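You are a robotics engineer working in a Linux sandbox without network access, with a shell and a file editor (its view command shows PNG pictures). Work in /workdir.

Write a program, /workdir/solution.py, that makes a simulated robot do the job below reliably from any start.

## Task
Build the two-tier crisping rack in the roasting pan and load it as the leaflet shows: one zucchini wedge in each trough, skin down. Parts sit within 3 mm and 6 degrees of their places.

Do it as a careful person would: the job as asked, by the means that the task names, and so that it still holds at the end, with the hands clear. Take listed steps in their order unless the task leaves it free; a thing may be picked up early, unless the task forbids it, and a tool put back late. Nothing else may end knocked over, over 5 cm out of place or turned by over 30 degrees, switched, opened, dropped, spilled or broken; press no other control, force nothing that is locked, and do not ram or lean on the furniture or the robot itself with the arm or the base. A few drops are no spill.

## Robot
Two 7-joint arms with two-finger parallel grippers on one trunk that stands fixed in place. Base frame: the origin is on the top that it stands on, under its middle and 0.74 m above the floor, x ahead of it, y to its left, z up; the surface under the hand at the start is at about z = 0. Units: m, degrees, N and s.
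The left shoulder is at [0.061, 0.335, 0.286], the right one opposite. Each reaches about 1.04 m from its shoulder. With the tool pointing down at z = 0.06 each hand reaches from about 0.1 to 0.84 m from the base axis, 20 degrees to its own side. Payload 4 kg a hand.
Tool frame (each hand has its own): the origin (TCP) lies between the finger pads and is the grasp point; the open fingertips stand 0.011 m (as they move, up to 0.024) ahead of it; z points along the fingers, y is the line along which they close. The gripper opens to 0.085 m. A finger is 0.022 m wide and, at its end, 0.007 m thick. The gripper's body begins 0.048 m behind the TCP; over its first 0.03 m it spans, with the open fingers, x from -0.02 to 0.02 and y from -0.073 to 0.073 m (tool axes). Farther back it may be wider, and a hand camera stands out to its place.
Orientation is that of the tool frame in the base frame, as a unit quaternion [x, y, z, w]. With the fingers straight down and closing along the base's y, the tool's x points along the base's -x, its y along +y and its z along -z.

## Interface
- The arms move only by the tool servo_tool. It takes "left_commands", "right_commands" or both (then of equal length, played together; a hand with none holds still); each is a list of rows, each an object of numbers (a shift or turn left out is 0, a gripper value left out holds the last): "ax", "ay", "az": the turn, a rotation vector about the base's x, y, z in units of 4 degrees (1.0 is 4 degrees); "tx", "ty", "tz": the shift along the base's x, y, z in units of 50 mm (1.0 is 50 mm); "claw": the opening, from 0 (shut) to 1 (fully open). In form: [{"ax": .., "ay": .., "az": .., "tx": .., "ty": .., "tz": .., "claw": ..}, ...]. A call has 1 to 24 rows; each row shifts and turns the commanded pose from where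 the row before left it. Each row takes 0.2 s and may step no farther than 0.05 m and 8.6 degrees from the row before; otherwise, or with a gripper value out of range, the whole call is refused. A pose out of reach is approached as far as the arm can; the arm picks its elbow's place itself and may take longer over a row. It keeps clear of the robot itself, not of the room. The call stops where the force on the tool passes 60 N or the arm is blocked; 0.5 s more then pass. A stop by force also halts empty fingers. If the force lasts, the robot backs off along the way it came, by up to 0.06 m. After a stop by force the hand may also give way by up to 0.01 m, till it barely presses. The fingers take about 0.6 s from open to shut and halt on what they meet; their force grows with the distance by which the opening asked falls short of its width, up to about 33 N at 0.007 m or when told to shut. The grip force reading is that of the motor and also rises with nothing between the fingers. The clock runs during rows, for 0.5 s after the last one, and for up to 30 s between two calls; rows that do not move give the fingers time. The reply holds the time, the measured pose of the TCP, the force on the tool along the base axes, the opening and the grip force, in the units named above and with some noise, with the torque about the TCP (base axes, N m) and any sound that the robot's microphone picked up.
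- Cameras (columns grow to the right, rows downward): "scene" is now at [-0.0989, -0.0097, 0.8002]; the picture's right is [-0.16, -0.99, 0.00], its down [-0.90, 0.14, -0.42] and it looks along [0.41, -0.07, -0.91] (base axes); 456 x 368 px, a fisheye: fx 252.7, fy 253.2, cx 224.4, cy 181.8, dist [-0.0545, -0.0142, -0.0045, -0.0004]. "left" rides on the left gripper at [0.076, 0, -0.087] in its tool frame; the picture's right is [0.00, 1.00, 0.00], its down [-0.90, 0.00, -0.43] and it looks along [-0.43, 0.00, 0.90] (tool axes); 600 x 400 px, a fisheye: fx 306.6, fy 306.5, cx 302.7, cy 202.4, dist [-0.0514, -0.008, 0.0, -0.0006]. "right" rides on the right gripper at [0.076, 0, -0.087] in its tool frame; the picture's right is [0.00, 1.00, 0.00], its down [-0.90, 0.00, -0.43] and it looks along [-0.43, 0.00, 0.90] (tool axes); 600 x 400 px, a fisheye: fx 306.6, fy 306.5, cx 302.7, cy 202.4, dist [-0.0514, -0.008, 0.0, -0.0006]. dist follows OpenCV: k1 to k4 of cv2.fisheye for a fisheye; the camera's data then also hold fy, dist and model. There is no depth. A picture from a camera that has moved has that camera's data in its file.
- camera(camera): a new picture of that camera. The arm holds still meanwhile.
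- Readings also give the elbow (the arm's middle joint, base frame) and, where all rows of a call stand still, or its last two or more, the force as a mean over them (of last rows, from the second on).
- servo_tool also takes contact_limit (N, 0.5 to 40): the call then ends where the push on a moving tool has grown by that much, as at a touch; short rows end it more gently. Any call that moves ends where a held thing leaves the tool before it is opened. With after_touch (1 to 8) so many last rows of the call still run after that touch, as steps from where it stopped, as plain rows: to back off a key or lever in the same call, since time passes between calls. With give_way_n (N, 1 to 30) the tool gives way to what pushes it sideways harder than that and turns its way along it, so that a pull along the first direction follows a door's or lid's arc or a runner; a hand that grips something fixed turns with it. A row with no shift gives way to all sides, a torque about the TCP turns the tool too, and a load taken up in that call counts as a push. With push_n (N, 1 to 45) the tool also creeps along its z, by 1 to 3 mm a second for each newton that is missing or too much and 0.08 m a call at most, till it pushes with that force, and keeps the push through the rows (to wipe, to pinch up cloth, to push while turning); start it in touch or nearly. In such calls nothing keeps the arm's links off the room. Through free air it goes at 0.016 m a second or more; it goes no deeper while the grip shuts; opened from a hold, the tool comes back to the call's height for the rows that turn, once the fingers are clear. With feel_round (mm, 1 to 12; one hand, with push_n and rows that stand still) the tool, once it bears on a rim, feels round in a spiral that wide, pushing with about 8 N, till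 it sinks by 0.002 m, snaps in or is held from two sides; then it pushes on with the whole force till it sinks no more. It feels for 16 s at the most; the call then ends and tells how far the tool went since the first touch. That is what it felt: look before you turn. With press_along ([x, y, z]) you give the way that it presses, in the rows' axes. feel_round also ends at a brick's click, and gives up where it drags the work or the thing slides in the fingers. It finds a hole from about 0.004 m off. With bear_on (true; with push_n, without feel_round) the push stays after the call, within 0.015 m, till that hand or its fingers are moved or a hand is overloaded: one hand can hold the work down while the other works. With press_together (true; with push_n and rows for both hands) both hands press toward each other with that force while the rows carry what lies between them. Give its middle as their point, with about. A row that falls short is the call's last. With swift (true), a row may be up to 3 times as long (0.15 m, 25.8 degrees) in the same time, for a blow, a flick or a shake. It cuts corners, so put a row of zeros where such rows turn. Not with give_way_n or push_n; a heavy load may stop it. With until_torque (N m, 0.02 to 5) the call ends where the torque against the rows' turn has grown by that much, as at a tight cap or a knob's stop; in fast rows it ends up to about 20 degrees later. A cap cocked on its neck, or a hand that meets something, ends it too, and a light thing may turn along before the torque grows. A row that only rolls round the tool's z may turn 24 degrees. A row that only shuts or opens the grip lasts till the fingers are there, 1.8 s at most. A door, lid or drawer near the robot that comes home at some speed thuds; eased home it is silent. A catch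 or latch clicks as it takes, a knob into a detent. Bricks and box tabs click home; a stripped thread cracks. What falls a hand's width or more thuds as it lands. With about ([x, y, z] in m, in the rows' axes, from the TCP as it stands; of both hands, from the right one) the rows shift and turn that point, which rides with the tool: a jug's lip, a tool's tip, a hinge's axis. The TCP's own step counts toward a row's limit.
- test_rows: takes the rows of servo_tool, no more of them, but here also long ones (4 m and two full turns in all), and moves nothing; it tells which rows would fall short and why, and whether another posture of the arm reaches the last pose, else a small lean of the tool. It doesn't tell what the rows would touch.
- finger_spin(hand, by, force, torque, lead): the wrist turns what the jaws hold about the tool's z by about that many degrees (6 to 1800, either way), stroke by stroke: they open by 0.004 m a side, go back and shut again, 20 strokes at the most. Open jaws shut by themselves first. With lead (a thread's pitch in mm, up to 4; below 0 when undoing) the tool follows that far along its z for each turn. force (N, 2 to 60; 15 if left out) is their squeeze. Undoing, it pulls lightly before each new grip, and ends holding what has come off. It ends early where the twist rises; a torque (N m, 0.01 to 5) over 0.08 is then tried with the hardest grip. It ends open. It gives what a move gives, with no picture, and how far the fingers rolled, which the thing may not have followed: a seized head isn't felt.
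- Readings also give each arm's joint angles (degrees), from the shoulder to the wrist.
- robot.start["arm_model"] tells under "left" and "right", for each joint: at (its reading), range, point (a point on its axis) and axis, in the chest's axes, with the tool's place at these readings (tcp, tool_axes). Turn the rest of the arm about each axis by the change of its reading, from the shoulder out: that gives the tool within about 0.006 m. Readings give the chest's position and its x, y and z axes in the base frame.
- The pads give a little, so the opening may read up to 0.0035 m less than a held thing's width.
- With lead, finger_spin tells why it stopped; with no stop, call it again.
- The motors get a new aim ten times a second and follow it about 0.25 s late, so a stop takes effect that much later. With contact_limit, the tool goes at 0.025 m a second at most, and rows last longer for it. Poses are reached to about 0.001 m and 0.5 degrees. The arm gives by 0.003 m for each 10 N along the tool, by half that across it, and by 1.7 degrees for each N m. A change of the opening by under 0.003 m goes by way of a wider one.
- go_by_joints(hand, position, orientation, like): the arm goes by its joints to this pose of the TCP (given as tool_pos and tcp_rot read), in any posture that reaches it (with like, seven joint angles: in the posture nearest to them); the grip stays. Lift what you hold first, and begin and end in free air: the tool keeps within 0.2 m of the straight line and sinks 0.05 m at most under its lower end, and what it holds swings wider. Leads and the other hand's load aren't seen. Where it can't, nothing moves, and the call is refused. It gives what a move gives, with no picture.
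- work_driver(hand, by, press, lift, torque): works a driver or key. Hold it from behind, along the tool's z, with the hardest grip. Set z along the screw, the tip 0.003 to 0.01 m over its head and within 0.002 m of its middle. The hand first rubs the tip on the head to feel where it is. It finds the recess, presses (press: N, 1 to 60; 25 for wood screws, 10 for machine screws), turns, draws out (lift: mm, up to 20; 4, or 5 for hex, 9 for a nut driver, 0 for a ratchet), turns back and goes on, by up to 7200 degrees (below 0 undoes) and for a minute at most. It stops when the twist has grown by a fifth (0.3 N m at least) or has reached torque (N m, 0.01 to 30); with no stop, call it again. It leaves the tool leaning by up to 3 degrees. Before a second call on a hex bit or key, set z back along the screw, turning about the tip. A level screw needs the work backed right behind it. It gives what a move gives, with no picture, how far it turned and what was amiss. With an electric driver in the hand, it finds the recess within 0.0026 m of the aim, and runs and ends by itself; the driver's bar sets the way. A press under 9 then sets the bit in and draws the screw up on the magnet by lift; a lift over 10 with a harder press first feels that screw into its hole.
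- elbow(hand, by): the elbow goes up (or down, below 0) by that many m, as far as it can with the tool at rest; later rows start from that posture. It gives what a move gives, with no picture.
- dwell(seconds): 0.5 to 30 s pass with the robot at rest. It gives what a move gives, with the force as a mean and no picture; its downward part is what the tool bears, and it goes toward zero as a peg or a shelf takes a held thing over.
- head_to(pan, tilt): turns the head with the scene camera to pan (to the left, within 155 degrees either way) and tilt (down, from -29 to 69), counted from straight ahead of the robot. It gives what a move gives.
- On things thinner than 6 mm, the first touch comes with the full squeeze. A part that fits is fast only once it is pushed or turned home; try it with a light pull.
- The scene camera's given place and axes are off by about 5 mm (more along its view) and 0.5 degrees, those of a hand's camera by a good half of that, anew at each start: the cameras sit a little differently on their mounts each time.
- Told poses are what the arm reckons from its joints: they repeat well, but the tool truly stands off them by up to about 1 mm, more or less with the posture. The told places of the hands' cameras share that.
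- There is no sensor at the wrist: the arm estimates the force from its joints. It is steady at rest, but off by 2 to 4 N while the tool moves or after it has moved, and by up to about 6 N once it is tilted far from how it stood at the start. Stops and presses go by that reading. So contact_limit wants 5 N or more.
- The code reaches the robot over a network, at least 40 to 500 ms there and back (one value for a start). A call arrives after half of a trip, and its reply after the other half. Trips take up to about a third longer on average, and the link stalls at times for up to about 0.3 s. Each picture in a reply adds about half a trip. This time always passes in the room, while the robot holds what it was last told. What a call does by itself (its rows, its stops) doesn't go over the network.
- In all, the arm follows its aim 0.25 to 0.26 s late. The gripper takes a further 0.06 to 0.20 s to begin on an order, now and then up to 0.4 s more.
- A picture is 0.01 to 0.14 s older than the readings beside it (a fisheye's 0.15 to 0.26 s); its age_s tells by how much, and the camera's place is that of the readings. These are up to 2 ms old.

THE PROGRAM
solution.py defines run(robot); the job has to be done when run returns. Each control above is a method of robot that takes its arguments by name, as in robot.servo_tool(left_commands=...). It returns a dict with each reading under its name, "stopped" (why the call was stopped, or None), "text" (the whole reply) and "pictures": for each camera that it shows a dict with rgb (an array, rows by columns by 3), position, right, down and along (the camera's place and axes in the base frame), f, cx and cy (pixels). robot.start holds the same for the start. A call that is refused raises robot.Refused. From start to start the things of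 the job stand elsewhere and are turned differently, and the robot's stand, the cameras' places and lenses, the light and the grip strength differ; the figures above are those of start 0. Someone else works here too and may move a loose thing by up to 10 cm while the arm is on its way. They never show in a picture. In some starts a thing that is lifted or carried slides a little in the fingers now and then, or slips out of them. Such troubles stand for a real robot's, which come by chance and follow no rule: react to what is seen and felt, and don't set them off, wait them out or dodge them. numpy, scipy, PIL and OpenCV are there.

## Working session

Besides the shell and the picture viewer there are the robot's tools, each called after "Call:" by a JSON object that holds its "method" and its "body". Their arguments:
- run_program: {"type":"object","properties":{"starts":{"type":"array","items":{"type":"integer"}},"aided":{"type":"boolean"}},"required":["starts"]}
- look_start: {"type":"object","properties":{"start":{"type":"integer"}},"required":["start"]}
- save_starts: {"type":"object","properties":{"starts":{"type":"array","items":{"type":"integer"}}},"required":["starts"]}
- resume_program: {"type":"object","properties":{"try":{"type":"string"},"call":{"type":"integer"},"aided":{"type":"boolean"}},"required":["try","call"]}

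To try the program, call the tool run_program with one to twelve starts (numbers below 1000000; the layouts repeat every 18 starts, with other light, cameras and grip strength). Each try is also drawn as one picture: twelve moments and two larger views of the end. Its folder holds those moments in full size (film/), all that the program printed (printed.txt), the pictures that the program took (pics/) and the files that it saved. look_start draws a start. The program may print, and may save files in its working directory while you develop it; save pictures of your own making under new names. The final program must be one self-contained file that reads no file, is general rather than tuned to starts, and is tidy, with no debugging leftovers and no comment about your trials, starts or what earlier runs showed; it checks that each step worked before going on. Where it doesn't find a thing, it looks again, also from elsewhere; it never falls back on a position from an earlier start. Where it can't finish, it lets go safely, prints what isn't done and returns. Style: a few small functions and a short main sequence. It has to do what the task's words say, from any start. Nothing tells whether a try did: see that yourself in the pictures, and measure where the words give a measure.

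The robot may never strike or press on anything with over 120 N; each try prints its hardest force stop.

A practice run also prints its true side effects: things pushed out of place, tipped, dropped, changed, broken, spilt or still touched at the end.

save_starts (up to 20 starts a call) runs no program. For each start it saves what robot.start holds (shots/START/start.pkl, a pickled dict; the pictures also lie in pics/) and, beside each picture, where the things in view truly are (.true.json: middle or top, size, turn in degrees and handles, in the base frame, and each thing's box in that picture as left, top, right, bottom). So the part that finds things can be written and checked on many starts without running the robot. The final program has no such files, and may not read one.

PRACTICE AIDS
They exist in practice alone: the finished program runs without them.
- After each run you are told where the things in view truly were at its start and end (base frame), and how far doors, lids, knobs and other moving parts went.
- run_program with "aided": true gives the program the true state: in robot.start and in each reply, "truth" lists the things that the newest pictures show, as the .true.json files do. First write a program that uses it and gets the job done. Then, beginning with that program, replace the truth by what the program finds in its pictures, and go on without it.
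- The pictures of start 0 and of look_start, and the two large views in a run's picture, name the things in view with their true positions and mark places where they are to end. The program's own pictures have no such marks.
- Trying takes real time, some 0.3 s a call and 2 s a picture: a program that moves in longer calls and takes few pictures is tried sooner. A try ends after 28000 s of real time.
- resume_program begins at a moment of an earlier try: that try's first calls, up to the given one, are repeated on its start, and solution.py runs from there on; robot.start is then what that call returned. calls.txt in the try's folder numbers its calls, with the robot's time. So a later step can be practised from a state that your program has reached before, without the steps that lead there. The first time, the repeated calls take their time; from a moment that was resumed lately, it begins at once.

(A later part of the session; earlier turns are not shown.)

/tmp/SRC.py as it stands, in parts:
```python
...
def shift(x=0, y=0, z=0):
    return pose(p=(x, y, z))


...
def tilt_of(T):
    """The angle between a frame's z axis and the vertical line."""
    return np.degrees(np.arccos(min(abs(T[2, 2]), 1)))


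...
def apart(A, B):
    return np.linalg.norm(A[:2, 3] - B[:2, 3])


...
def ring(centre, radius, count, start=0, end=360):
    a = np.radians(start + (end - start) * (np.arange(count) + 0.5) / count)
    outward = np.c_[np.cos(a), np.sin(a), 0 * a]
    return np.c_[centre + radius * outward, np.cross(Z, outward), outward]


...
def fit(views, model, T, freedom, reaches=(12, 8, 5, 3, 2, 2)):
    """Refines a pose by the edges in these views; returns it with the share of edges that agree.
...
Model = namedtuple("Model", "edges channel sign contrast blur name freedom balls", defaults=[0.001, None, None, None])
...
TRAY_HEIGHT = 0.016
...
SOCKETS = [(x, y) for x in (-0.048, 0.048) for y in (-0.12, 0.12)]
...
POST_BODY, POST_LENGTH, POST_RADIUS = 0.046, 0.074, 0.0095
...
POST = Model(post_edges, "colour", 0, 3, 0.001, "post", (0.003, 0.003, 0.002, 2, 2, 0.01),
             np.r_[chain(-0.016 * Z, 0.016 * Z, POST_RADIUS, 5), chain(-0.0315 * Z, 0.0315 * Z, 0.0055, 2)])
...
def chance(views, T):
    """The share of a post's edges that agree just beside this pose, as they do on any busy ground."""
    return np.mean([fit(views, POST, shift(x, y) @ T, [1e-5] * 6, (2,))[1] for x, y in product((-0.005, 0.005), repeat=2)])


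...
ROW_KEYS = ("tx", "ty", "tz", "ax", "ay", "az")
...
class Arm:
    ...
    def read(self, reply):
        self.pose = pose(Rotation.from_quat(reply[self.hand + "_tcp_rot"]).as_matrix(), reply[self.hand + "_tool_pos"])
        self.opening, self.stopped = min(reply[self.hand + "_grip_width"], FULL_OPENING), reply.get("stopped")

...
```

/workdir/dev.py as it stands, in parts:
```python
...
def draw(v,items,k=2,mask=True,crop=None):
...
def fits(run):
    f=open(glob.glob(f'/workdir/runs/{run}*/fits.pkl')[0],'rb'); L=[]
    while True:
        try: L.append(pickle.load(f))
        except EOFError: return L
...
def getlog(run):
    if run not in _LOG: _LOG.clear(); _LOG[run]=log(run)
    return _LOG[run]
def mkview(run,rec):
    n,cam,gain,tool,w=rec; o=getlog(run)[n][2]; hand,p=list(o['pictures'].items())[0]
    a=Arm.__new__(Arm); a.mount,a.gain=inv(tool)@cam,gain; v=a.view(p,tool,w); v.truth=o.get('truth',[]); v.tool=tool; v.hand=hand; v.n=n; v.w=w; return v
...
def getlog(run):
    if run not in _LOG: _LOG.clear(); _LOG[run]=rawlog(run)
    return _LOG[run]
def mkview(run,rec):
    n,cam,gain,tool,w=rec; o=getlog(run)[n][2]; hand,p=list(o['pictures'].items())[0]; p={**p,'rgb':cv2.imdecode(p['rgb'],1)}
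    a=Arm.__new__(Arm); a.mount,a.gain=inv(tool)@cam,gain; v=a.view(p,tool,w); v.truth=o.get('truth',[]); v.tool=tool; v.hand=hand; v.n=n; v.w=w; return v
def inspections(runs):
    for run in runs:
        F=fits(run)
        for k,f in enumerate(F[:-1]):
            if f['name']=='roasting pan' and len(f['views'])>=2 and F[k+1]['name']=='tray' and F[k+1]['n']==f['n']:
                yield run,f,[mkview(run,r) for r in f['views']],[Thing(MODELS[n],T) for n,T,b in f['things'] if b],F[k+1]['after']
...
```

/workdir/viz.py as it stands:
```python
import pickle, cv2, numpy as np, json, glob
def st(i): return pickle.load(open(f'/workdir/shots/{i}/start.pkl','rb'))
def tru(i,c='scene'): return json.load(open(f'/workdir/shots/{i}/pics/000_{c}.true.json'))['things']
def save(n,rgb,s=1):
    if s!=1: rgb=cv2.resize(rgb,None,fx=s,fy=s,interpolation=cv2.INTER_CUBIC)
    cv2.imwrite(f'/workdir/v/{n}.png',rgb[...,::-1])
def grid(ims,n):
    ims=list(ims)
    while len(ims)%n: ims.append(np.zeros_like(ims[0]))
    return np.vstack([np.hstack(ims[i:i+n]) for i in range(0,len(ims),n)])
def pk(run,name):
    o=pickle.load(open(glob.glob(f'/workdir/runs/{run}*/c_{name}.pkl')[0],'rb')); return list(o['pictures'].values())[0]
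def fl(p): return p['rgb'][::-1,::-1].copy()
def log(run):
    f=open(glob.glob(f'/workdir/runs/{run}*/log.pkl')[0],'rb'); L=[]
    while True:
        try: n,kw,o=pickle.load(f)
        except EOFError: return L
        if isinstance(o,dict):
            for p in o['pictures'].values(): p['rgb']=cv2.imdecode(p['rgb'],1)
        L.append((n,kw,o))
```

```bash
cd /workdir && cat t60.py; cat dev.py | head -120; grep -nE "PICK|SHOVE|DRAW|TROUBLE|found|SEATED|STOP|PUTBACK|REFUSED|fit post" runs/038_start10/notes.txt | cut -c1-150 | head -90 | tail -62
```

```text
from dev import *
run=sys.argv[1]; ims=[]
for r,f,V,things,tr in inspections([run]):
    if f['n'] in map(int,sys.argv[2:]):
        print(f['n'],f['before'][:3,3],f['after'][:3,3],f['share'],tr[:3,3],[t['centre'] for t in V[0].truth if t['name']=='roasting pan'])
        for v in V:
            ims.append(draw(v.without(things),[(PAN,f['after']),(TRAY,tr)],k=1.3))
save('a',grid(ims,2))
import glob,sys,time,os
_src=''.join(open(f).read() for f in sorted(glob.glob('/workdir/src/[a-z]_*.py')))
open('/tmp/SRC.py','w').write(_src)
exec(compile(_src,'/tmp/SRC.py','exec'))
from viz import *
np.set_printoptions(precision=4,suppress=True,linewidth=170)
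def toolof(o,h): return pose(Rotation.from_quat(o[h+'_tcp_rot']).as_matrix(),o[h+'_tool_pos'])
def shots(run):
    out=[]; 
    for i,(n,kw,o) in enumerate(log(run)):
        if not isinstance(o,dict): continue
        if 'left_tool_pos' in o: last=o
        if n=='camera':
            c=kw['camera']; out.append(dict(i=i,cam=c,pic=o['pictures'][c],tool=None if c=='scene' else toolof(last,c),w=last.get(c+'_grip_width',0.085),truth=o.get('truth',[]),t=last['t']))
    return out
def issurvey(s): return s['tool'] is not None and abs(s['tool'][2,3]-0.25)<0.003 and abs(s['tool'][0,3]-0.3)<0.003
def load(run,only=issurvey,verbose=False):
    S=shots(run); V=[]
    for h in SIDE:
        Sh=[s for s in S if s['cam']==h and issurvey(s)][:8]
        mount,gain,share=calibrate([s['pic'] for s in Sh],inv(Sh[0]['tool'])@camera_pose(Sh[0]['pic']))
        if verbose: print(run,h,len(Sh),(mount[:3,3]*1000).round(1),gain.round(2),round(share,2))
        for s in S:
            if s['cam']==h and only(s):
                v=View(s['pic'],s['tool']@mount,gain); w=min(s['w'],0.0853)
                v.hide(moved(s['tool'],np.r_[finger_balls(w),hand_balls(w)])); v.shot=s; v.tool=s['tool']; v.hand=h; V.append(v)
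    V.sort(key=lambda v:v.shot['i'])
    return V,S
RUNS=sorted([os.path.basename(p) for p in glob.glob('/workdir/runs/00[78]_*')],key=lambda r:int(r.split('start')[1])%18)
def draw(v,items,k=2,mask=True,crop=None):
    im=np.clip(v.colour,0,255).astype(np.uint8)
    if mask: im[...,0]=np.where(v.clear>0,im[...,0],np.minimum(255,im[...,0].astype(int)+50))
    im=cv2.resize(im,None,fx=k,fy=k,interpolation=cv2.INTER_CUBIC)
    for m,T in items:
        e=m.edges(apply(inv(T),v.camera[:3,3])); uv=v.project(apply(T,e[:,:3]))
        for p in uv: cv2.circle(im,tuple(np.round(((p+0.5)*k-0.5)*16).astype(int).tolist()),14,(255,0,255),-1,cv2.LINE_AA,4)
    if crop is not None:
        c=((v.project(np.array(crop[0],float))+0.5)*k).astype(int); r=int(crop[1]*k)
        im=cv2.getRectSubPix(im,(2*r,2*r),(float(c[0]),float(c[1])))
    return im
def truths(S,name):
    d={}
    for s in S:
        if s['tool'] is not None and not issurvey(s): continue
        for t in s['truth']:
            if t['name']==name: d[tuple(t['centre'])]=t
    return list(d.values())
def mosaic(V,area,z,cell=0.001):
    P=plane(area,z,cell); best=np.full(P.shape[:2],-1.0); out=np.zeros(P.shape[:2]+(3,),np.float32)
    for v in V:
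        uv=v.project(P); w=unit(v.camera[:3,3]-P)[...,2]*(sample(v.clear,uv)>0.99); m=w>best
        out[m]=sample(v.colour,uv)[m]; best[m]=w[m]
    return np.clip(out,0,255).astype(np.uint8)[::-1,::-1].copy()
def fits(run):
    f=open(glob.glob(f'/workdir/runs/{run}*/fits.pkl')[0],'rb'); L=[]
    while True:
        try: L.append(pickle.load(f))
        except EOFError: return L
_LOG={}
def getlog(run):
    if run not in _LOG: _LOG.clear(); _LOG[run]=log(run)
    return _LOG[run]
def mkview(run,rec):
    n,cam,gain,tool,w=rec; o=getlog(run)[n][2]; hand,p=list(o['pictures'].items())[0]
    a=Arm.__new__(Arm); a.mount,a.gain=inv(tool)@cam,gain; v=a.view(p,tool,w); v.truth=o.get('truth',[]); v.tool=tool; v.hand=hand; v.n=n; v.w=w; return v
MODELS={m.name:m for m in (PAN,TRAY,POST,WEDGE,PLATTER,LEAFLET,CLOTH)}
def rawlog(run):
    f=open(glob.glob(f'/workdir/runs/{run}*/log.pkl')[0],'rb'); L=[]
    while True:
        try: L.append(pickle.load(f))
        except EOFError: return L
def getlog(run):
    if run not in _LOG: _LOG.clear(); _LOG[run]=rawlog(run)
    return _LOG[run]
def mkview(run,rec):
    n,cam,gain,tool,w=rec; o=getlog(run)[n][2]; hand,p=list(o['pictures'].items())[0]; p={**p,'rgb':cv2.imdecode(p['rgb'],1)}
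    a=Arm.__new__(Arm); a.mount,a.gain=inv(tool)@cam,gain; v=a.view(p,tool,w); v.truth=o.get('truth',[]); v.tool=tool; v.hand=hand; v.n=n; v.w=w; return v
def inspections(runs):
    for run in runs:
        F=fits(run)
        for k,f in enumerate(F[:-1]):
            if f['name']=='roasting pan' and len(f['views'])>=2 and F[k+1]['name']=='tray' and F[k+1]['n']==f['n']:
                yield run,f,[mkview(run,r) for r in f['views']],[Thing(MODELS[n],T) for n,T,b in f['things'] if b],F[k+1]['after']
R13=['013_start%d'%s for s in range(8)]
class FA:
    def __init__(s,h): s.hand=h
def blank():
    c=Cell.__new__(Cell); c.arms=[FA(h) for h in SIDE]; c.failed_picks=[]; c.doubts=[]; c.tours=0
    root=Seat(PAN,'pan'); c.pan=root.part=Thing(PAN,np.eye(4)); c.stages=rack_stages(root); c.seats=sum(c.stages,[]); c.things=[]; return c
def recell(run,n,views=False):
    "the cell as it was known at the last record up to call n"
    F=[f for f in fits(run) if f['n']<=n]; sv=[f for f in F if f['name']=='survey'][-1]; c=blank()
    c.right_edge,c.left_edge=sv['edges']; V=[mkview(run,r) for r in sv['views']]
    area=[(0.03,c.right_edge+0.02),(0.6,c.left_edge-0.02)]
    c.cloth,c.bare=find_cloth(V,area),patches(V,area,'blue',10)
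    th=F[-1]['things']; c.pan.local=th[0][1]; c.things=[c.pan]+[Thing(MODELS[n],T) for n,T,b in th[1:] if n!='cloth']+[c.cloth]; c.platter=c.things[1]
    for seat in c.seats:
        for t,(n,T,b) in zip(c.things,th):
            if b and seat.base.part and not seat.part and t.model is seat.model and not t.base and seat.misfit(t)<3.5: seat.take(t,T)
    return (c,V) if views else c
def insp():
    for d in pickle.load(open('/workdir/insp.pkl','rb')):
        V=[]
        for (n,cam,gain,tool,w),(hand,p) in zip(d['recs'],d['pics']):
            a=Arm.__new__(Arm); a.mount,a.gain=inv(tool)@cam,gain; v=a.view({**p,'rgb':cv2.imdecode(p['rgb'],1)},tool,w); v.hand=hand; v.tool=tool; V.append(v)
        d['V']=V; d['T']=[Thing(MODELS[n],T) for n,T in d['things']]; yield d
def layouts():
    for k,d in sorted(pickle.load(open('/workdir/lay.pkl','rb')).items()):
        c=blank(); c.right_edge,c.left_edge=d['edges']; c.pan.local=d['things'][0][1]; c.bare=d['bare']; c.cloth=Thing(CLOTH._replace(balls=d['cloth']),np.eye(4))
        c.things=[c.pan]+[Thing(MODELS[n],T) for n,T,s in d['things'][1:]]+[c.cloth]; c.platter=c.things[1]
        for t,(n,T,s),r in zip(c.things,d['things'],d['red']): t.red=r
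        c.truth=d['truth']; yield k,c
def why(cell, arm, tool, opening, obstacles):
    q = solve_arm(arm.hand, tool)
    fingers, hand = moved(tool, finger_balls(opening)), moved(tool, hand_balls(opening)); links = arm_at(arm.hand, q)[1]; body = np.r_[hand, links]
    return 'q %s marg %.0f/%.0f fing %.1f body %.1f self %.1f low %.1f floor %.1f'%(q.round().astype(int).tolist(),joint_margin(q), joint_margin(solve_arm(arm.hand, shift(z=0.06) @ tool)),1000*clearance(fingers, obstacles, 0.1),1000*clearance(body, obstacles, 0.1),1000*clearance(hand, np.r_[arm_base(arm.hand), links[:7]]),1000*(lowest(hand)-0.02),1000*cell.height(fingers))
def lay(k):
    c=dict(layouts())[k]
    for p in c.loose():
        if p.model is WEDGE:
176:367   546   fit post held 1 0.73 OK [0.0, -0.0, 0.1] [0.0, 0.0, 0.0] err [-0.3, 1.0, -1.0] tilt 0/0
181:375   557   fit post  1 0.49 OK [0.3, -0.0, 0.1] [-0.2, 0.1, 0.0] err [0.3, -0.6, -0.4] tilt 0/0
182:375   557 SEATED post misfit 0.98 [0.4, -2.9, -0.4] [-0.2, -0.2, -0.4]
183:375   557 PICK post left cost 0.9 [0.142, -0.177, 0.036] yaw 0 lean 0 off 0 -> post [0.048, 0.12]
184:380   569   fit post  1 0.56 OK [-0.3, 1.4, -0.2] [-0.5, 0.5, -0.0] err [0.7, 0.5, -2.0] tilt 0/0
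185:380   569   fit post  1 0.44 OK [0.1, 1.1, -0.1] [-0.8, 0.1, 0.0] err [4.3, 0.2, -0.8] tilt 8/0
187:384   574   fit post  2 0.41 OK [-0.9, -0.2, 0.1] [-0.1, 1.3, -0.0] err [3.4, 0.0, -0.9] tilt 7/0
190:393   592   fit post held 1 0.73 OK [-0.0, 0.0, -0.1] [-0.0, 0.0, -0.0] err [1.9, 3.6, 2.7] tilt 0/1
192:396   594   fit post held 1 0.72 OK [0.0, 0.0, 0.0] [-0.0, -0.0, 0.0] err [2.3, 3.4, 2.4] tilt 0/0
195:402   600   fit post held 1 0.69 OK [-0.0, 0.1, 0.1] [-0.0, -0.0, -0.0] err [1.8, 3.7, 2.9] tilt 0/1
200:410   611   fit post  1 0.45 OK [-0.1, -0.5, 0.2] [1.0, 0.7, 0.0] err [0.3, 1.5, 1.2] tilt 1/0
201:410   611 SEATED post misfit 1.05 [-1.5, -2.7, 1.2] [1.0, 0.3, 0.2]
202:410   611 PICK post left cost 1.1 [0.104, -0.177, 0.035] yaw 30 lean 15 off -4 -> post [-0.048, 0.12]
203:415   619   fit post  1 0.55 OK [-1.0, -0.1, -0.2] [0.4, 0.0, 0.0] err [-0.4, 0.4, -2.2] tilt 0/0
205:419   623   fit post  2 0.61 OK [0.3, -0.6, 1.1] [0.2, -0.6, -0.0] err [-0.1, -0.3, -1.2] tilt 0/0
208:428   641   fit post held 1 0.84 OK [0.0, -0.2, 0.6] [0.1, -0.0, 0.0] err [0.2, -0.4, -0.6] tilt 0/0
210:431   644   fit post held 1 0.77 OK [0.0, -0.1, -2.4] [0.0, -0.0, 0.0] err [-0.3, -0.1, -0.3] tilt 0/0
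215:439   654   fit post  1 0.40 OK [-0.1, 0.1, 0.2] [0.5, -0.3, -0.0] err [0.3, 1.1, 0.0] tilt 1/0
216:439   654 SEATED post misfit 1.37 [-2.6, -3.2, 0.0] [0.4, -0.5, -0.2]
228:448   665   fit post  2 0.49 OK [-0.4, -0.4, -0.2] [0.2, 1.1, 0.0] err [1.1, 1.2, -0.3] tilt 1/0
230:448   665   fit post  2 0.48 OK [-0.4, 0.6, -0.0] [0.4, -0.3, 0.0] err [1.6, 1.7, -0.1] tilt 1/0
232:448   665   fit post  2 0.07 NO [0.0, 0.0, -0.0] [-0.0, -0.0, -0.0] err [1.1, 1.4, 0.6] tilt 0/0
233:448   665 TROUBLE the post is not in its place
235:514   744 found ro0.84 pl0.53 le0.80 tr0.70 we0.84 we0.79 we0.77 we0.88 po0.49 po0.48 po0.45 tr0.69 we0.81 we0.76 we0.74 weS95_0.62 po0.38 cl0.00
247:523   771   fit post  2 0.36 OK [-0.6, -0.2, -0.2] [-0.4, 0.2, -0.0] err [0.8, 1.1, -0.6] tilt 1/0
249:523   771   fit post  2 0.45 OK [0.3, 0.0, -0.0] [0.5, 0.0, 0.0] err [1.6, 1.8, -0.2] tilt 1/0
251:523   771   fit post  2 0.41 OK [0.1, 0.2, -0.2] [2.8, -0.6, -0.0] err [1.3, 1.3, -0.3] tilt 3/0
253:523   771   fit post  2 0.41 OK [0.7, 0.0, 0.0] [0.7, -2.8, -0.0] err [1.5, 1.1, 0.3] tilt 3/0
255:523   771 SHOVE tray right seated open 0.022 [0.304, 0.282, 0.004] [0.1, 3.0, 0.0] 0
274:556   821   fit post  2 0.41 OK [-0.0, -0.9, -0.5] [0.1, -0.3, 0.0] err [0.2, 0.5, -1.0] tilt 1/0
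276:556   821   fit post  2 0.43 OK [-0.2, -0.4, 0.3] [0.2, -0.7, 0.0] err [1.3, 1.7, -0.5] tilt 2/0
278:556   821   fit post  2 0.26 OK [0.2, 1.4, -0.5] [6.7, -0.0, -0.0] err [1.0, 3.2, -1.1] tilt 9/0
280:556   821   fit post  2 0.35 OK [2.2, -0.3, 0.0] [-0.6, -4.7, -0.1] err [4.6, 1.3, -0.7] tilt 7/0
282:556   821 SHOVE tray right seated open 0.022 [0.304, 0.285, 0.004] [0.3, 0.5, 0.0] -1
301:589   870   fit post  2 0.47 OK [-0.2, 0.3, -0.2] [-0.8, -0.3, -0.0] err [-0.0, 0.6, -1.1] tilt 1/0
303:589   870   fit post  2 0.49 OK [0.5, -0.2, 0.3] [-0.2, -0.8, 0.0] err [2.2, 1.2, -0.5] tilt 2/0
305:589   870   fit post  2 0.15 NO [0.0, 0.0, -0.0] [0.0, -0.0, 0.0] err [1.0, 2.4, -1.2] tilt 9/0
306:589   870 TROUBLE the post is not in its place
308:661   953 found ro0.86 pl0.55 le0.83 tr0.76 we0.88 we0.83 we0.75 we0.90 po0.47 po0.49 po0.35 tr0.64 we0.90 we0.82 we0.80 weS97_0.63 po0.33 cl0.00
320:670   980   fit post  2 0.35 OK [-0.4, -0.1, -0.4] [0.1, 0.2, 0.0] err [-0.3, 0.6, -1.5] tilt 1/0
322:670   980   fit post  2 0.46 OK [0.3, -0.2, -0.0] [-0.9, -0.1, -0.0] err [2.2, 1.1, -0.2] tilt 2/0
324:670   980   fit post  2 0.41 OK [-0.2, 0.2, -0.2] [2.8, -0.4, -0.1] err [0.2, 1.3, -0.1] tilt 4/0
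326:670   980   fit post  2 0.22 OK [0.6, -0.6, -0.0] [0.2, 1.1, -0.0] err [4.2, 1.2, -0.9] tilt 6/0
328:670   980 SHOVE tray right seated open 0.022 [0.306, 0.284, 0.003] [-1.4, 1.1, 0.0] 0
347:703  1031   fit post  2 0.43 OK [-0.2, -0.1, -0.2] [-0.1, 0.2, -0.0] err [-0.5, -0.2, -1.5] tilt 2/0
349:703  1031   fit post  2 0.52 OK [-0.1, 0.7, 0.2] [0.6, -0.4, 0.0] err [2.0, 1.2, -0.4] tilt 2/0
351:703  1031   fit post  2 0.35 OK [0.2, 0.2, -0.5] [-1.3, -0.9, -0.0] err [0.4, 0.9, -0.5] tilt 3/0
353:703  1031   fit post  2 0.26 OK [-0.4, 0.1, 0.3] [-0.8, 0.6, -0.0] err [4.7, 0.6, -1.0] tilt 5/0
355:703  1031 SHOVE tray right seated open 0.022 [0.305, 0.284, 0.003] [-0.5, 1.8, 0.0] 0
374:736  1080   fit post  2 0.35 OK [0.2, -0.1, -0.3] [-0.3, 0.1, -0.0] err [-0.6, 0.2, -1.4] tilt 2/0
376:736  1080   fit post  2 0.59 OK [-0.0, -0.7, -0.0] [-0.1, 0.3, -0.0] err [1.8, 1.0, -0.2] tilt 2/0
378:736  1080   fit post  2 0.32 OK [0.2, 0.1, -0.6] [-0.6, -0.1, 0.0] err [0.2, 2.0, -0.7] tilt 2/0
380:736  1080   fit post  2 0.24 OK [-0.1, -0.4, 0.4] [-0.3, -0.7, 0.0] err [4.3, 0.2, -0.5] tilt 6/0
382:736  1080 PICK post left cost 0.6 [0.356, 0.403, 0.043] yaw 60 lean 15 off -4 -> post [0.048, 0.12]
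384:741  1088   fit post  1 0.44 OK [-3.0, 1.0, 0.4] [-0.3, 4.0, 0.1] err [1.3, 1.2, -0.4] tilt 2/0
386:745  1092   fit post  2 0.33 OK [-0.4, -0.2, 0.8] [0.4, 0.1, 0.0] err [0.9, 1.1, 0.4] tilt 2/0
389:753  1104   fit post held 1 0.72 OK [-0.0, -0.4, -0.1] [0.1, 0.0, 0.0] err [0.6, 1.4, 0.4] tilt 0/0
391:756  1107   fit post held 1 0.72 OK [-0.1, -0.2, -0.0] [0.1, 0.0, 0.0] err [0.7, 1.0, -0.1] tilt 0/0
396:764  1117   fit post  1 0.29 OK [0.1, -0.7, 0.4] [1.5, 0.4, 0.0] err [0.5, 1.6, -0.7] tilt 1/0
397:764  1117 SEATED post misfit 0.20 [-0.2, -0.4, -0.7] [1.2, 0.3, -0.0]
409:773  1129   fit post  2 0.44 OK [0.0, 0.4, -0.1] [0.2, -0.3, -0.0] err [-0.7, 0.3, -1.8] tilt 1/0
411:773  1129   fit post  2 0.46 OK [0.2, 0.3, -0.0] [-0.1, 0.3, -0.0] err [2.3, 1.0, 0.0] tilt 2/0
```

```bash
cd /workdir && cat > t70.py <<'E'
from dev import *
run=sys.argv[1]; n=int(sys.argv[2]); ims=[]
for f in fits(run):
    if f['n']==n and f['name']=='post':
        V=[mkview(run,r) for r in f['views']]
        print(f['share'],f['after'][:3,3],tilt_of(f['after']))
        for v in V[-1:]:
            ims.append(draw(v,[],k=5,crop=(f['after'][:3,3],30))); ims.append(draw(v,[(POST,f['after'])],k=5,crop=(f['after'][:3,3],30)))
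ims=ims[::2]+ims[1::2]
save('a',grid(ims,len(ims)//2))
E
python3 t70.py 038_start10 736; python3 - <<'E'
import cv2
exec(open('/workdir/dev.py').read())
run='038_start10'
f=[f for f in fits(run) if f['n']==736 and f['name']=='post'][-1]
V=[mkview(run,r) for r in f['views']]
save('b',grid([draw(v,[],k=1) for v in V],2))
E
```

```text
0.34764466452456655 [0.2534 0.1652 0.0416] 2.0290549306778036
0.5936036521960641 [0.2578 0.406  0.0428] 2.0787050692967477
0.3161140354840379 [0.3502 0.165  0.0423] 2.21533877597797
0.23579479461022573 [0.3563 0.4032 0.0425] 5.668151271091096
```

View /workdir/v/a.png

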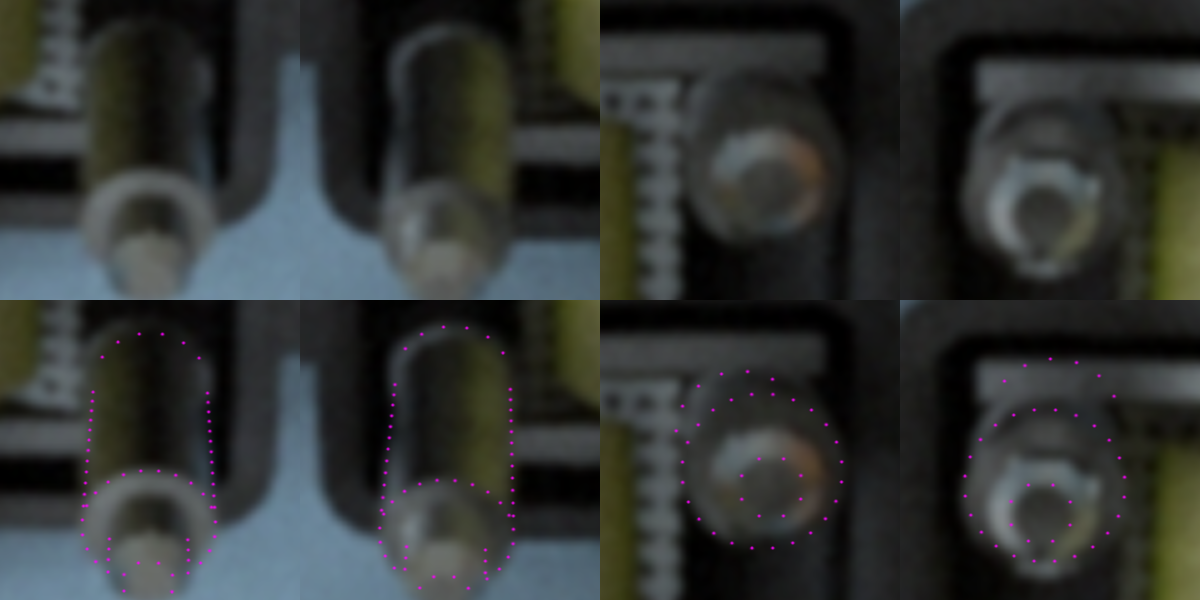

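View /workdir/v/b.png

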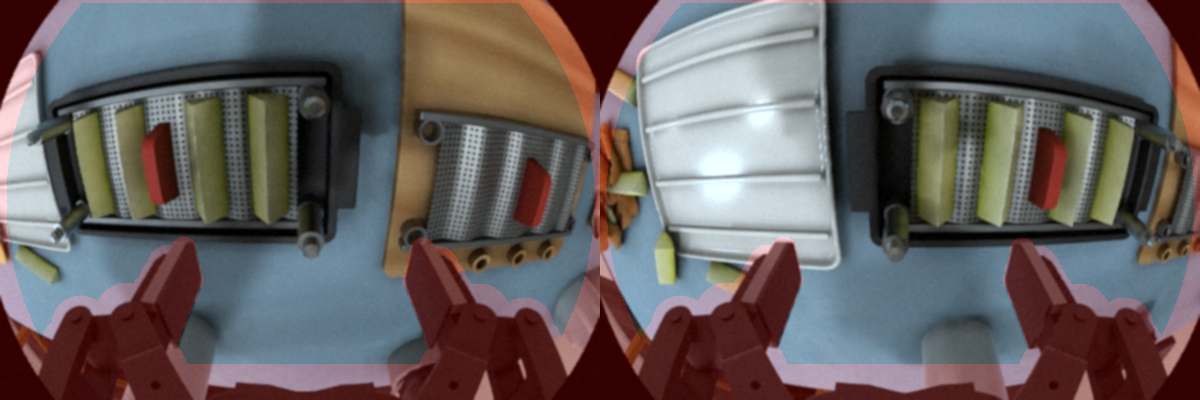

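```bash
cd /workdir && cat > t71.py <<'E'
from dev import *
P,N=[],[]
for r,f,V,things,tr in inspections(sys.argv[1:]):
    if tr[2,3]>0.03: continue
    has=any(t.model is POST for t in things); row=[]
    for x,y in SOCKETS:
        T=tr@shift(x,y,TRAY_HEIGHT+POST_BODY/2)
        W=sorted(V,key=lambda v:-apart(v.camera,T))
        out=[]
        for vs in ([W[0]],[W[1]],W):
            U,s=fit(vs,POST,T,(0.0005,0.0005,0.001,1,1,0.01),(4,3,2,2)); out.append(s-chance(vs,U))
        row.append('%.2f %.2f %.2f t%.0f z%.1f'%(*out,tilt_of(U),1000*(U-T)[2,3])); (P if has else N).append(out)
    print(r[-2:],f['n'],has,' | '.join(row))
P,N=np.array(P),np.array(N); print(P.min(0),P.mean(0),N.max(0),N.mean(0))
E
python3 t71.py 038_start10 038_start11
```

```text
10 91 False 0.12 0.00 0.07 t0 z0.3 | 0.06 0.10 0.07 t0 z-0.1 | 0.06 0.10 0.04 t0 z0.3 | -0.02 -0.04 -0.03 t0 z-0.4
10 214 False 0.15 0.05 0.08 t1 z0.5 | -0.01 -0.00 0.02 t1 z-0.2 | 0.09 0.03 0.06 t1 z0.2 | -0.06 -0.10 -0.04 t1 z-0.2
10 246 False 0.14 -0.02 0.11 t0 z0.6 | 0.01 0.10 0.03 t0 z-0.2 | 0.10 -0.02 0.01 t0 z-0.1 | 0.17 -0.09 0.05 t0 z-0.3
10 279 False 0.10 0.03 0.08 t0 z0.6 | -0.09 0.00 -0.02 t0 z0.1 | 0.08 -0.10 0.01 t0 z-0.0 | 0.07 -0.10 0.00 t1 z-0.1
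10 310 False 0.15 -0.01 0.10 t0 z0.6 | -0.07 -0.08 -0.10 t0 z0.2 | 0.11 -0.06 0.03 t0 z0.0 | 0.03 -0.05 0.03 t0 z-0.1
10 448 True 0.14 0.46 0.30 t0 z-0.6 | 0.44 0.56 0.47 t1 z0.3 | 0.22 0.04 0.14 t1 z-0.2 | 0.30 0.13 0.21 t0 z-0.3
10 523 True 0.05 0.34 0.19 t0 z-0.3 | 0.32 0.43 0.38 t0 z0.1 | 0.06 0.14 0.08 t0 z-0.4 | 0.34 0.06 0.23 t0 z-0.5
10 556 True 0.26 0.28 0.19 t0 z-0.7 | 0.37 0.38 0.35 t0 z0.3 | 0.14 0.01 0.13 t0 z-0.4 | 0.31 -0.14 0.19 t0 z-0.4
10 589 True 0.17 0.46 0.28 t1 z-0.3 | 0.36 0.56 0.30 t0 z0.4 | 0.17 0.11 0.12 t0 z0.2 | 0.35 0.06 0.27 t1 z-0.2
10 670 True 0.12 0.37 0.13 t0 z-0.3 | 0.39 0.41 0.35 t0 z0.4 | 0.14 0.17 0.11 t0 z0.2 | 0.31 0.06 0.27 t0 z-0.2
10 703 True 0.08 0.33 0.14 t0 z-0.4 | 0.38 0.47 0.30 t0 z0.3 | 0.12 0.08 0.20 t1 z-0.1 | 0.43 0.04 0.35 t1 z-0.1
10 736 True 0.05 0.29 0.21 t1 z-0.7 | 0.23 0.48 0.41 t0 z0.7 | 0.30 0.08 0.20 t1 z-0.3 | 0.33 0.04 0.21 t1 z-0.0
10 773 True 0.15 0.43 0.25 t0 z-0.8 | 0.29 0.47 0.39 t0 z0.6 | 0.20 0.40 0.18 t0 z-0.1 | 0.43 0.19 0.28 t0 z0.2
10 806 True 0.11 0.34 0.16 t0 z-0.4 | 0.33 0.41 0.36 t0 z0.2 | 0.24 0.10 0.18 t1 z-0.1 | 0.36 0.01 0.28 t1 z-0.4
10 869 True 0.19 0.28 0.11 t0 z-0.3 | 0.37 0.40 0.34 t0 z0.4 | 0.25 0.16 0.15 t0 z-0.1 | 0.37 0.09 0.28 t0 z-0.2
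10 944 True 0.06 0.38 0.21 t0 z-0.6 | 0.30 0.38 0.29 t0 z0.3 | 0.24 0.14 0.20 t1 z-0.1 | 0.34 0.04 0.26 t1 z-0.2
10 976 True 0.05 0.35 0.14 t1 z-0.3 | 0.33 0.42 0.33 t0 z0.2 | 0.13 0.09 0.09 t0 z-0.1 | 0.37 0.05 0.26 t1 z-0.1
10 985 True 0.12 0.33 0.18 t0 z-0.4 | 0.31 0.47 0.35 t0 z0.5 | 0.13 0.08 0.16 t0 z-0.0 | 0.26 -0.01 0.17 t0 z0.0
11 97 False -0.03 -0.03 -0.04 t0 z0.0 | -0.00 0.03 0.05 t0 z0.3 | -0.08 0.04 0.04 t0 z-0.3 | -0.02 -0.03 -0.07 t0 z0.1
11 130 False -0.08 -0.01 -0.02 t1 z0.3 | 0.04 0.06 0.05 t1 z0.7 | -0.08 0.06 -0.03 t1 z-0.1 | -0.00 0.01 -0.08 t0 z0.1
11 253 False -0.00 0.05 0.00 t1 z0.2 | 0.03 0.07 0.08 t1 z0.7 | -0.06 0.13 -0.01 t1 z-0.1 | 0.08 -0.12 0.01 t1 z0.1
11 286 False -0.11 -0.03 -0.02 t0 z0.5 | 0.06 0.02 0.06 t1 z0.4 | -0.19 -0.07 -0.11 t0 z-0.1 | -0.04 -0.10 -0.06 t0 z0.2
11 412 True 0.38 0.37 0.36 t1 z-0.1 | 0.34 0.56 0.40 t0 z-0.9 | 0.28 0.41 0.31 t0 z0.1 | 0.38 0.46 0.35 t1 z0.1
11 445 True 0.37 0.44 0.41 t1 z-0.2 | 0.37 0.53 0.42 t0 z-0.3 | 0.33 0.49 0.40 t0 z0.2 | 0.33 0.43 0.40 t1 z0.1
11 478 True 0.37 0.31 0.34 t0 z-0.0 | 0.28 0.49 0.35 t0 z-0.3 | 0.32 0.53 0.30 t0 z0.1 | 0.42 0.38 0.36 t1 z0.2
[ 0.0473 -0.1399  0.0821] [0.2652 0.2829 0.2607] [0.173  0.1308 0.1062] [ 0.0202 -0.0049  0.0125]
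```

```bash
cd /workdir && ls runs | tail -40 | tr '\n' ' '; cat > t71.py <<'E'
from dev import *
SOCKET=Model(lambda eye: ring(-Z*POST_BODY/2,-0.008,24),"grey",-1,3)
def ev(vs,m,T):
    U,s=fit(vs,m,T,(0.0005,0.0005,0.0005,0.3,0.3,0.01),(3,2))
    return s-np.mean([fit(vs, m, shift(x, y) @ T, [1e-5] * 6, (2,))[1] for x, y in product((-0.005, 0.005), repeat=2)])
for run in sys.argv[1:]:
  P,N,A=[],[],[]
  for r,f,V,things,tr in inspections([run]):
    if tr[2,3]>0.03: continue
    has=any(t.model is POST for t in things); row=[]
    for x,y in SOCKETS:
        T=tr@shift(x,y,TRAY_HEIGHT+POST_BODY/2)
        (P if has else N).append([ev(V,POST,T),ev(V,SOCKET,T)])
  F=fits(run)
  for k,f in enumerate(F):
    if f['name']=='post' and f['freedom'] and not f['held'] and len(f['views'])==1:
        V=[mkview(run,r) for r in f['views']]; A.append([ev(V,POST,f['before']),ev(V,SOCKET,f['before'])])
  print(run,end=' ')
  for n,Q in (('P',P),('N',N),('A',A)):
    if Q: Q=np.array(Q); print(n,len(Q),Q.min(0).round(2),Q.max(0).round(2),'d %.2f %.2f'%((Q[:,0]-Q[:,1]).min(),(Q[:,0]-Q[:,1]).max()),end=' | ')
  print()
E
python3 t71.py 038_start10 038_start11 $(ls runs | grep -E '^03[0-6]' | head -14)
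```

```text
017_start0 018_start0 019_start0 019_start10 019_start13 019_start5 020_start10 020_start13 020_start5 021_start10 022_start5 023_start5 024_start5 025_start5 026_start5 027_start10 027_start5 028_start10 028_start5 029_start0 029_start13 029_start5 030_start11 030_start12 030_start13 030_start14 030_start8 030_start9 031_start11 031_start7 031_start9 032_start13 033_start13 034_start13 035_start13 036_start13 037_start10 037_start11 038_start10 038_start11 038_start10 P 52 [ 0.08 -0.08] [0.46 0.27] d -0.04 0.27 | N 20 [-0.13  0.47] [0.09 0.74] d -0.79 -0.37 | A 5 [ 0.05 -0.1 ] [0.51 0.29] d -0.14 0.60 | 
038_start11 P 12 [ 0.29 -0.03] [0.44 0.2 ] d 0.13 0.40 | N 16 [-0.12  0.59] [0.05 0.86] d -0.92 -0.60 | A 4 [ 0.37 -0.13] [0.56 0.02] d 0.35 0.62 | 
030_start11 P 16 [ 0.27 -0.05] [0.51 0.37] d -0.06 0.45 | N 20 [-0.1   0.63] [0.06 0.9 ] d -0.93 -0.64 | A 4 [ 0.46 -0.11] [0.52 0.  ] d 0.51 0.62 | 
030_start12 P 4 [0.24 0.06] [0.47 0.22] d 0.15 0.42 | N 12 [-0.07  0.67] [0.03 0.86] d -0.90 -0.71 | A 4 [ 0.41 -0.11] [0.53 0.02] d 0.46 0.64 | 
030_start13 P 16 [ 0.37 -0.01] [0.5  0.35] d 0.10 0.51 | N 32 [-0.1   0.73] [0.05 0.85] d -0.92 -0.72 | A 4 [ 0.37 -0.15] [ 0.62 -0.11] d 0.48 0.75 | 
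030_start14 P 8 [0.19 0.  ] [0.47 0.36] d -0.04 0.47 | N 24 [-0.1   0.42] [0.01 0.86] d -0.96 -0.44 | A 4 [ 0.35 -0.13] [0.58 0.11] d 0.25 0.65 | 
030_start8 P 28 [ 0.33 -0.07] [0.5  0.33] d 0.01 0.56 | N 44 [-0.13  0.66] [0.05 0.84] d -0.91 -0.68 | A 4 [ 0.45 -0.09] [0.53 0.03] d 0.42 0.60 | 
030_start9 P 4 [0.35 0.03] [0.56 0.31] d 0.04 0.52 | N 12 [-0.07  0.67] [0.03 0.85] d -0.92 -0.72 | A 4 [ 0.4  -0.07] [0.53 0.11] d 0.36 0.60 | 
031_start11 
031_start7 
031_start9 
032_start13 
033_start13 
034_start13 
035_start13 
036_start13 
```

```bash
cd /workdir && sed -n 332,340p runs/038_start11/notes.txt | cut -c1-170; cat t31.py | head -20; python3 - <<'E'
exec(open('/workdir/dev.py').read())
L=getlog('038_start11')
for i in range(638,652):
    n,kw,o=L[i]
    if n!='camera': print(i,n,len(kw.get('left_commands',[])),{k:v for k,v in kw.items() if 'commands' not in k},o.get('left_tool_pos'),o.get('left_grip_width'),o.get('left_contact_force'),o.get('left_joint angles'),o.get('stopped'), o['text'][:100] if i==649 else '')
E
```

```text
629  1046 SHOVE wedge left loose open 0.036 [0.248, 0.684, 0.006] [-31.4, -29.6, 13.7] 30
634  1062   fit platter  1 0.91 OK [3.9, 1.3, 0.0] [0.0, 0.0, -0.3] 
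634  1062   fit wedge  1 0.84 OK [6.8, 2.3, -1.6] [-1.0, -2.4, -1.9] err [4.2, 5.4, 0.7] tilt 3/4
638  1067   fit wedge  2 0.79 OK [-0.1, -0.5, -0.3] [-0.1, -4.4, -0.2] err [3.7, 4.2, 0.5] tilt 1/4
641  1073   lower gap 0.4  xy [0.5, 0.2] [0.2, -1.6, 3.0]
642  1074   grip 0.026 -> 0.0299 11.3
648  1086   grip 0.033 -> 0.0328 0.0
649  1088 TROUBLE the left hand did not get there: it fell short
715  1181   fit roasting pan  7 1.00 OK [-1.5, -1.8, 0.0] [0.0, 0.0, 0.0] err [0.7, -2.1, 0.0] tilt 0/0
from dev import *
# changes of the true state, call by call
def changes(run,a,b,names=None):
    L=getlog(run); known=[]
    for i,(n,kw,o) in enumerate(L[:b+1]):
        if not isinstance(o,dict): continue
        h='left' if 'left_commands' in kw or kw.get('hand')=='left' or kw.get('camera')=='left' else 'right'
        now=[(t['name'],tuple(t['centre']),t.get('yaw'),t.get('tilt')) for t in o.get('truth',[]) if 'centre' in t and (names is None or any(x in t['name'] for x in names))]
        new=[t for t in now if not any(k[0]==t[0] and np.linalg.norm(np.subtract(k[1],t[1]))<0.0025 and abs((k[3] or 0)-(t[3] or 0))<3 for k in known)]
        known+=new
        if i>=a and (new or o.get('stopped')): print(i,n[:5],h[0],o.get(h+'_tool_pos',''),o.get(h+'_grip_width',''),(o.get('stopped') or '')[24:60],' '.join('%s%s y%s t%s'%(t[0].split()[-1][:6],list(t[1]),t[2],t[3]) for t in new))
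changes(sys.argv[1],int(sys.argv[2]),int(sys.argv[3]),sys.argv[4:] or None)
639 servo_tool 1 {} [0.2395, 0.6787, 0.0744] 0.0368 [0.8, -0.8, -0.6] [-63.7, 32.9, -0.9, 111.6, 0.5, 38.9, 14.9] None 
640 servo_tool 9 {'contact_limit': 6} [0.2399, 0.6783, 0.0307] 0.0368 [-0.4, -1.3, -1.0] [-63.6, 38.3, -0.7, 113.3, 0.4, 31.8, 15.0] None 
641 servo_tool 6 {'contact_limit': 6} [0.2401, 0.6792, 0.0244] 0.0368 [0.2, -1.6, 3.0] [-64.1, 39.2, -1.1, 113.2, 0.2, 31.0, 15.5] None 
642 servo_tool 2 {} [0.2393, 0.6807, 0.0249] 0.0299 [0.1, 0.6, 2.9] [-64.1, 39.2, -0.9, 113.1, 0.2, 31.1, 15.5] None 
643 servo_tool 24 {'contact_limit': 10} [0.2453, 0.6481, 0.0373] 0.0299 [-0.1, 4.0, 2.0] [-62.9, 35.9, 0.8, 117.6, -9.1, 30.5, 3.7] None 
644 servo_tool 8 {'contact_limit': 10} [0.2463, 0.6335, 0.0397] 0.0299 [-2.3, 3.5, 2.8] [-61.6, 34.5, 2.2, 120.4, -13.3, 29.0, -2.3] None 
645 servo_tool 1 {} [0.2462, 0.6333, 0.0397] 0.0299 [-2.7, 3.8, 7.0] [-62.1, 34.6, 1.8, 120.4, -13.3, 29.0, -1.6] None 
646 servo_tool 1 {} [0.2465, 0.6335, 0.0395] 0.0299 [-3.5, 3.9, 11.3] [-61.6, 34.8, 2.2, 119.8, -13.1, 29.9, -2.1] None 
647 servo_tool 1 {} [0.2463, 0.6333, 0.0396] 0.0299 [-3.0, 5.2, 14.5] [-62.3, 34.7, 1.7, 120.2, -13.4, 29.2, -1.4] None 
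648 servo_tool 2 {} [0.2461, 0.6335, 0.0397] 0.0328 [-0.9, -1.2, -2.2] [-62.2, 34.7, 1.8, 120.0, -13.4, 29.6, -1.5] None 
649 servo_tool 6 {} [0.2466, 0.6278, 0.1026] 0.0328 [0.5, 0.8, -1.6] [-61.0, 26.0, 3.4, 118.0, -11.8, 40.5, -3.7] None t: 1088.3
left_tool_pos: [0.2466, 0.6278, 0.1026]
left_tcp_rot: [0.78, 0.622, -0.007, 0.062]
left_co
650 servo_tool 2 {} [0.2466, 0.6277, 0.1023] 0.0389 [-0.5, 0.6, -2.2] [-61.0, 26.0, 3.5, 118.0, -11.9, 40.5, -4.0] None 
651 servo_tool 8 {} [0.2467, 0.6277, 0.23] 0.0389 [0.4, -0.9, -1.4] [-58.7, 13.3, 5.9, 106.9, -8.4, 63.9, -9.1] None 
```

```bash
cd /workdir && python3 - <<'E'
exec(open('/workdir/dev.py').read())
L=getlog('038_start11')
for i in range(639,652):
    n,kw,o=L[i]
    r=np.array([[c.get(k,0) for k in ROW_KEYS] for c in kw['left_commands']]).sum(0)*[50,50,50,4,4,4]
    print(i,r.round(1),(np.array(o['left_tool_pos'])-L[i-1][2].get('left_tool_pos',np.zeros(3)))*1000, o['left_ft_torque'],o['left_elbow'])
print(L[649][2]['text'][-300:])
E
```

```text
639 [-0.7 -1.7 -5.7  3.1 -2.8 -0.4] [239.5 678.7  74.4] [0.19, 0.06, 0.02] [0.1561, 0.5369, 0.6389]
640 [  0.1   0.2 -43.4  -0.1  -0.2   0. ] [  0.4  -0.4 -43.7] [0.09, -0.05, 0.21] [0.1708, 0.566, 0.616]
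641 [-0.3  0.7 -7.7 -0.1 -0.2  0. ] [ 0.2  0.9 -6.3] [0.22, 0.12, 0.04] [0.1709, 0.5719, 0.6117]
642 [0 0 0 0 0 0] [-0.8  1.5  0.5] [0.17, 0.25, -0.03] [0.1709, 0.5719, 0.6117]
643 [  4.9 -32.9  13.   -2.   -1.4  20.2] [  6.  -32.6  12.4] [-0.25, 0.19, 0.16] [0.1682, 0.5522, 0.627]
644 [  1.2 -15.8   0.6  -0.9  -0.5   9.5] [  1.  -14.6   2.4] [0.02, -0.13, -0.04] [0.169, 0.543, 0.6319]
645 [ 0.2 -1.2 -1.8 -0.4 -0.2 -0.3] [-0.1 -0.2  0. ] [-0.02, -0.06, -0.05] [0.1671, 0.5441, 0.6321]
646 [ 0.3 -1.  -1.8 -0.3  0.1  0.2] [ 0.3  0.2 -0.2] [0.07, 0.32, -0.05] [0.1702, 0.5439, 0.631]
647 [-0.  -1.2 -1.6  0.1 -0.4  0.1] [-0.2 -0.2  0.1] [0.06, 0.53, -0.08] [0.1669, 0.545, 0.632]
648 [0 0 0 0 0 0] [-0.2  0.2  0.1] [0.1, -0.21, 0.09] [0.1669, 0.545, 0.632]
649 [ 0.  0. 70.  0.  0.  0.] [ 0.5 -5.7 62.9] [-0.21, -0.02, -0.14] [0.1451, 0.4938, 0.664]
650 [0 0 0 0 0 0] [ 0.  -0.1 -0.3] [-0.21, -0.24, 0.06] [0.1451, 0.4938, 0.664]
651 [  0.    0.  127.7   0.    0.    0. ] [  0.1   0.  127.7] [0.14, 0.08, 0.0] [0.106, 0.4161, 0.695]

right_joint angles: [6.1, -13.3, -0.1, 113.4, 0.1, 80.0, -6.0]
right_elbow: [-0.0358, -0.3459, 0.695]
left joints allow a turn about the tool's z of: [260.0, -230.0]
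chest position: [-0.0001, 0.0002, 0.2857]
chest axes: [[1.0, 0.0, 0.0], [0.0, 1.0, 0.0], [0.0, 0.0, 1.0]]
head pan, tilt: [0.0, 68.0]
```

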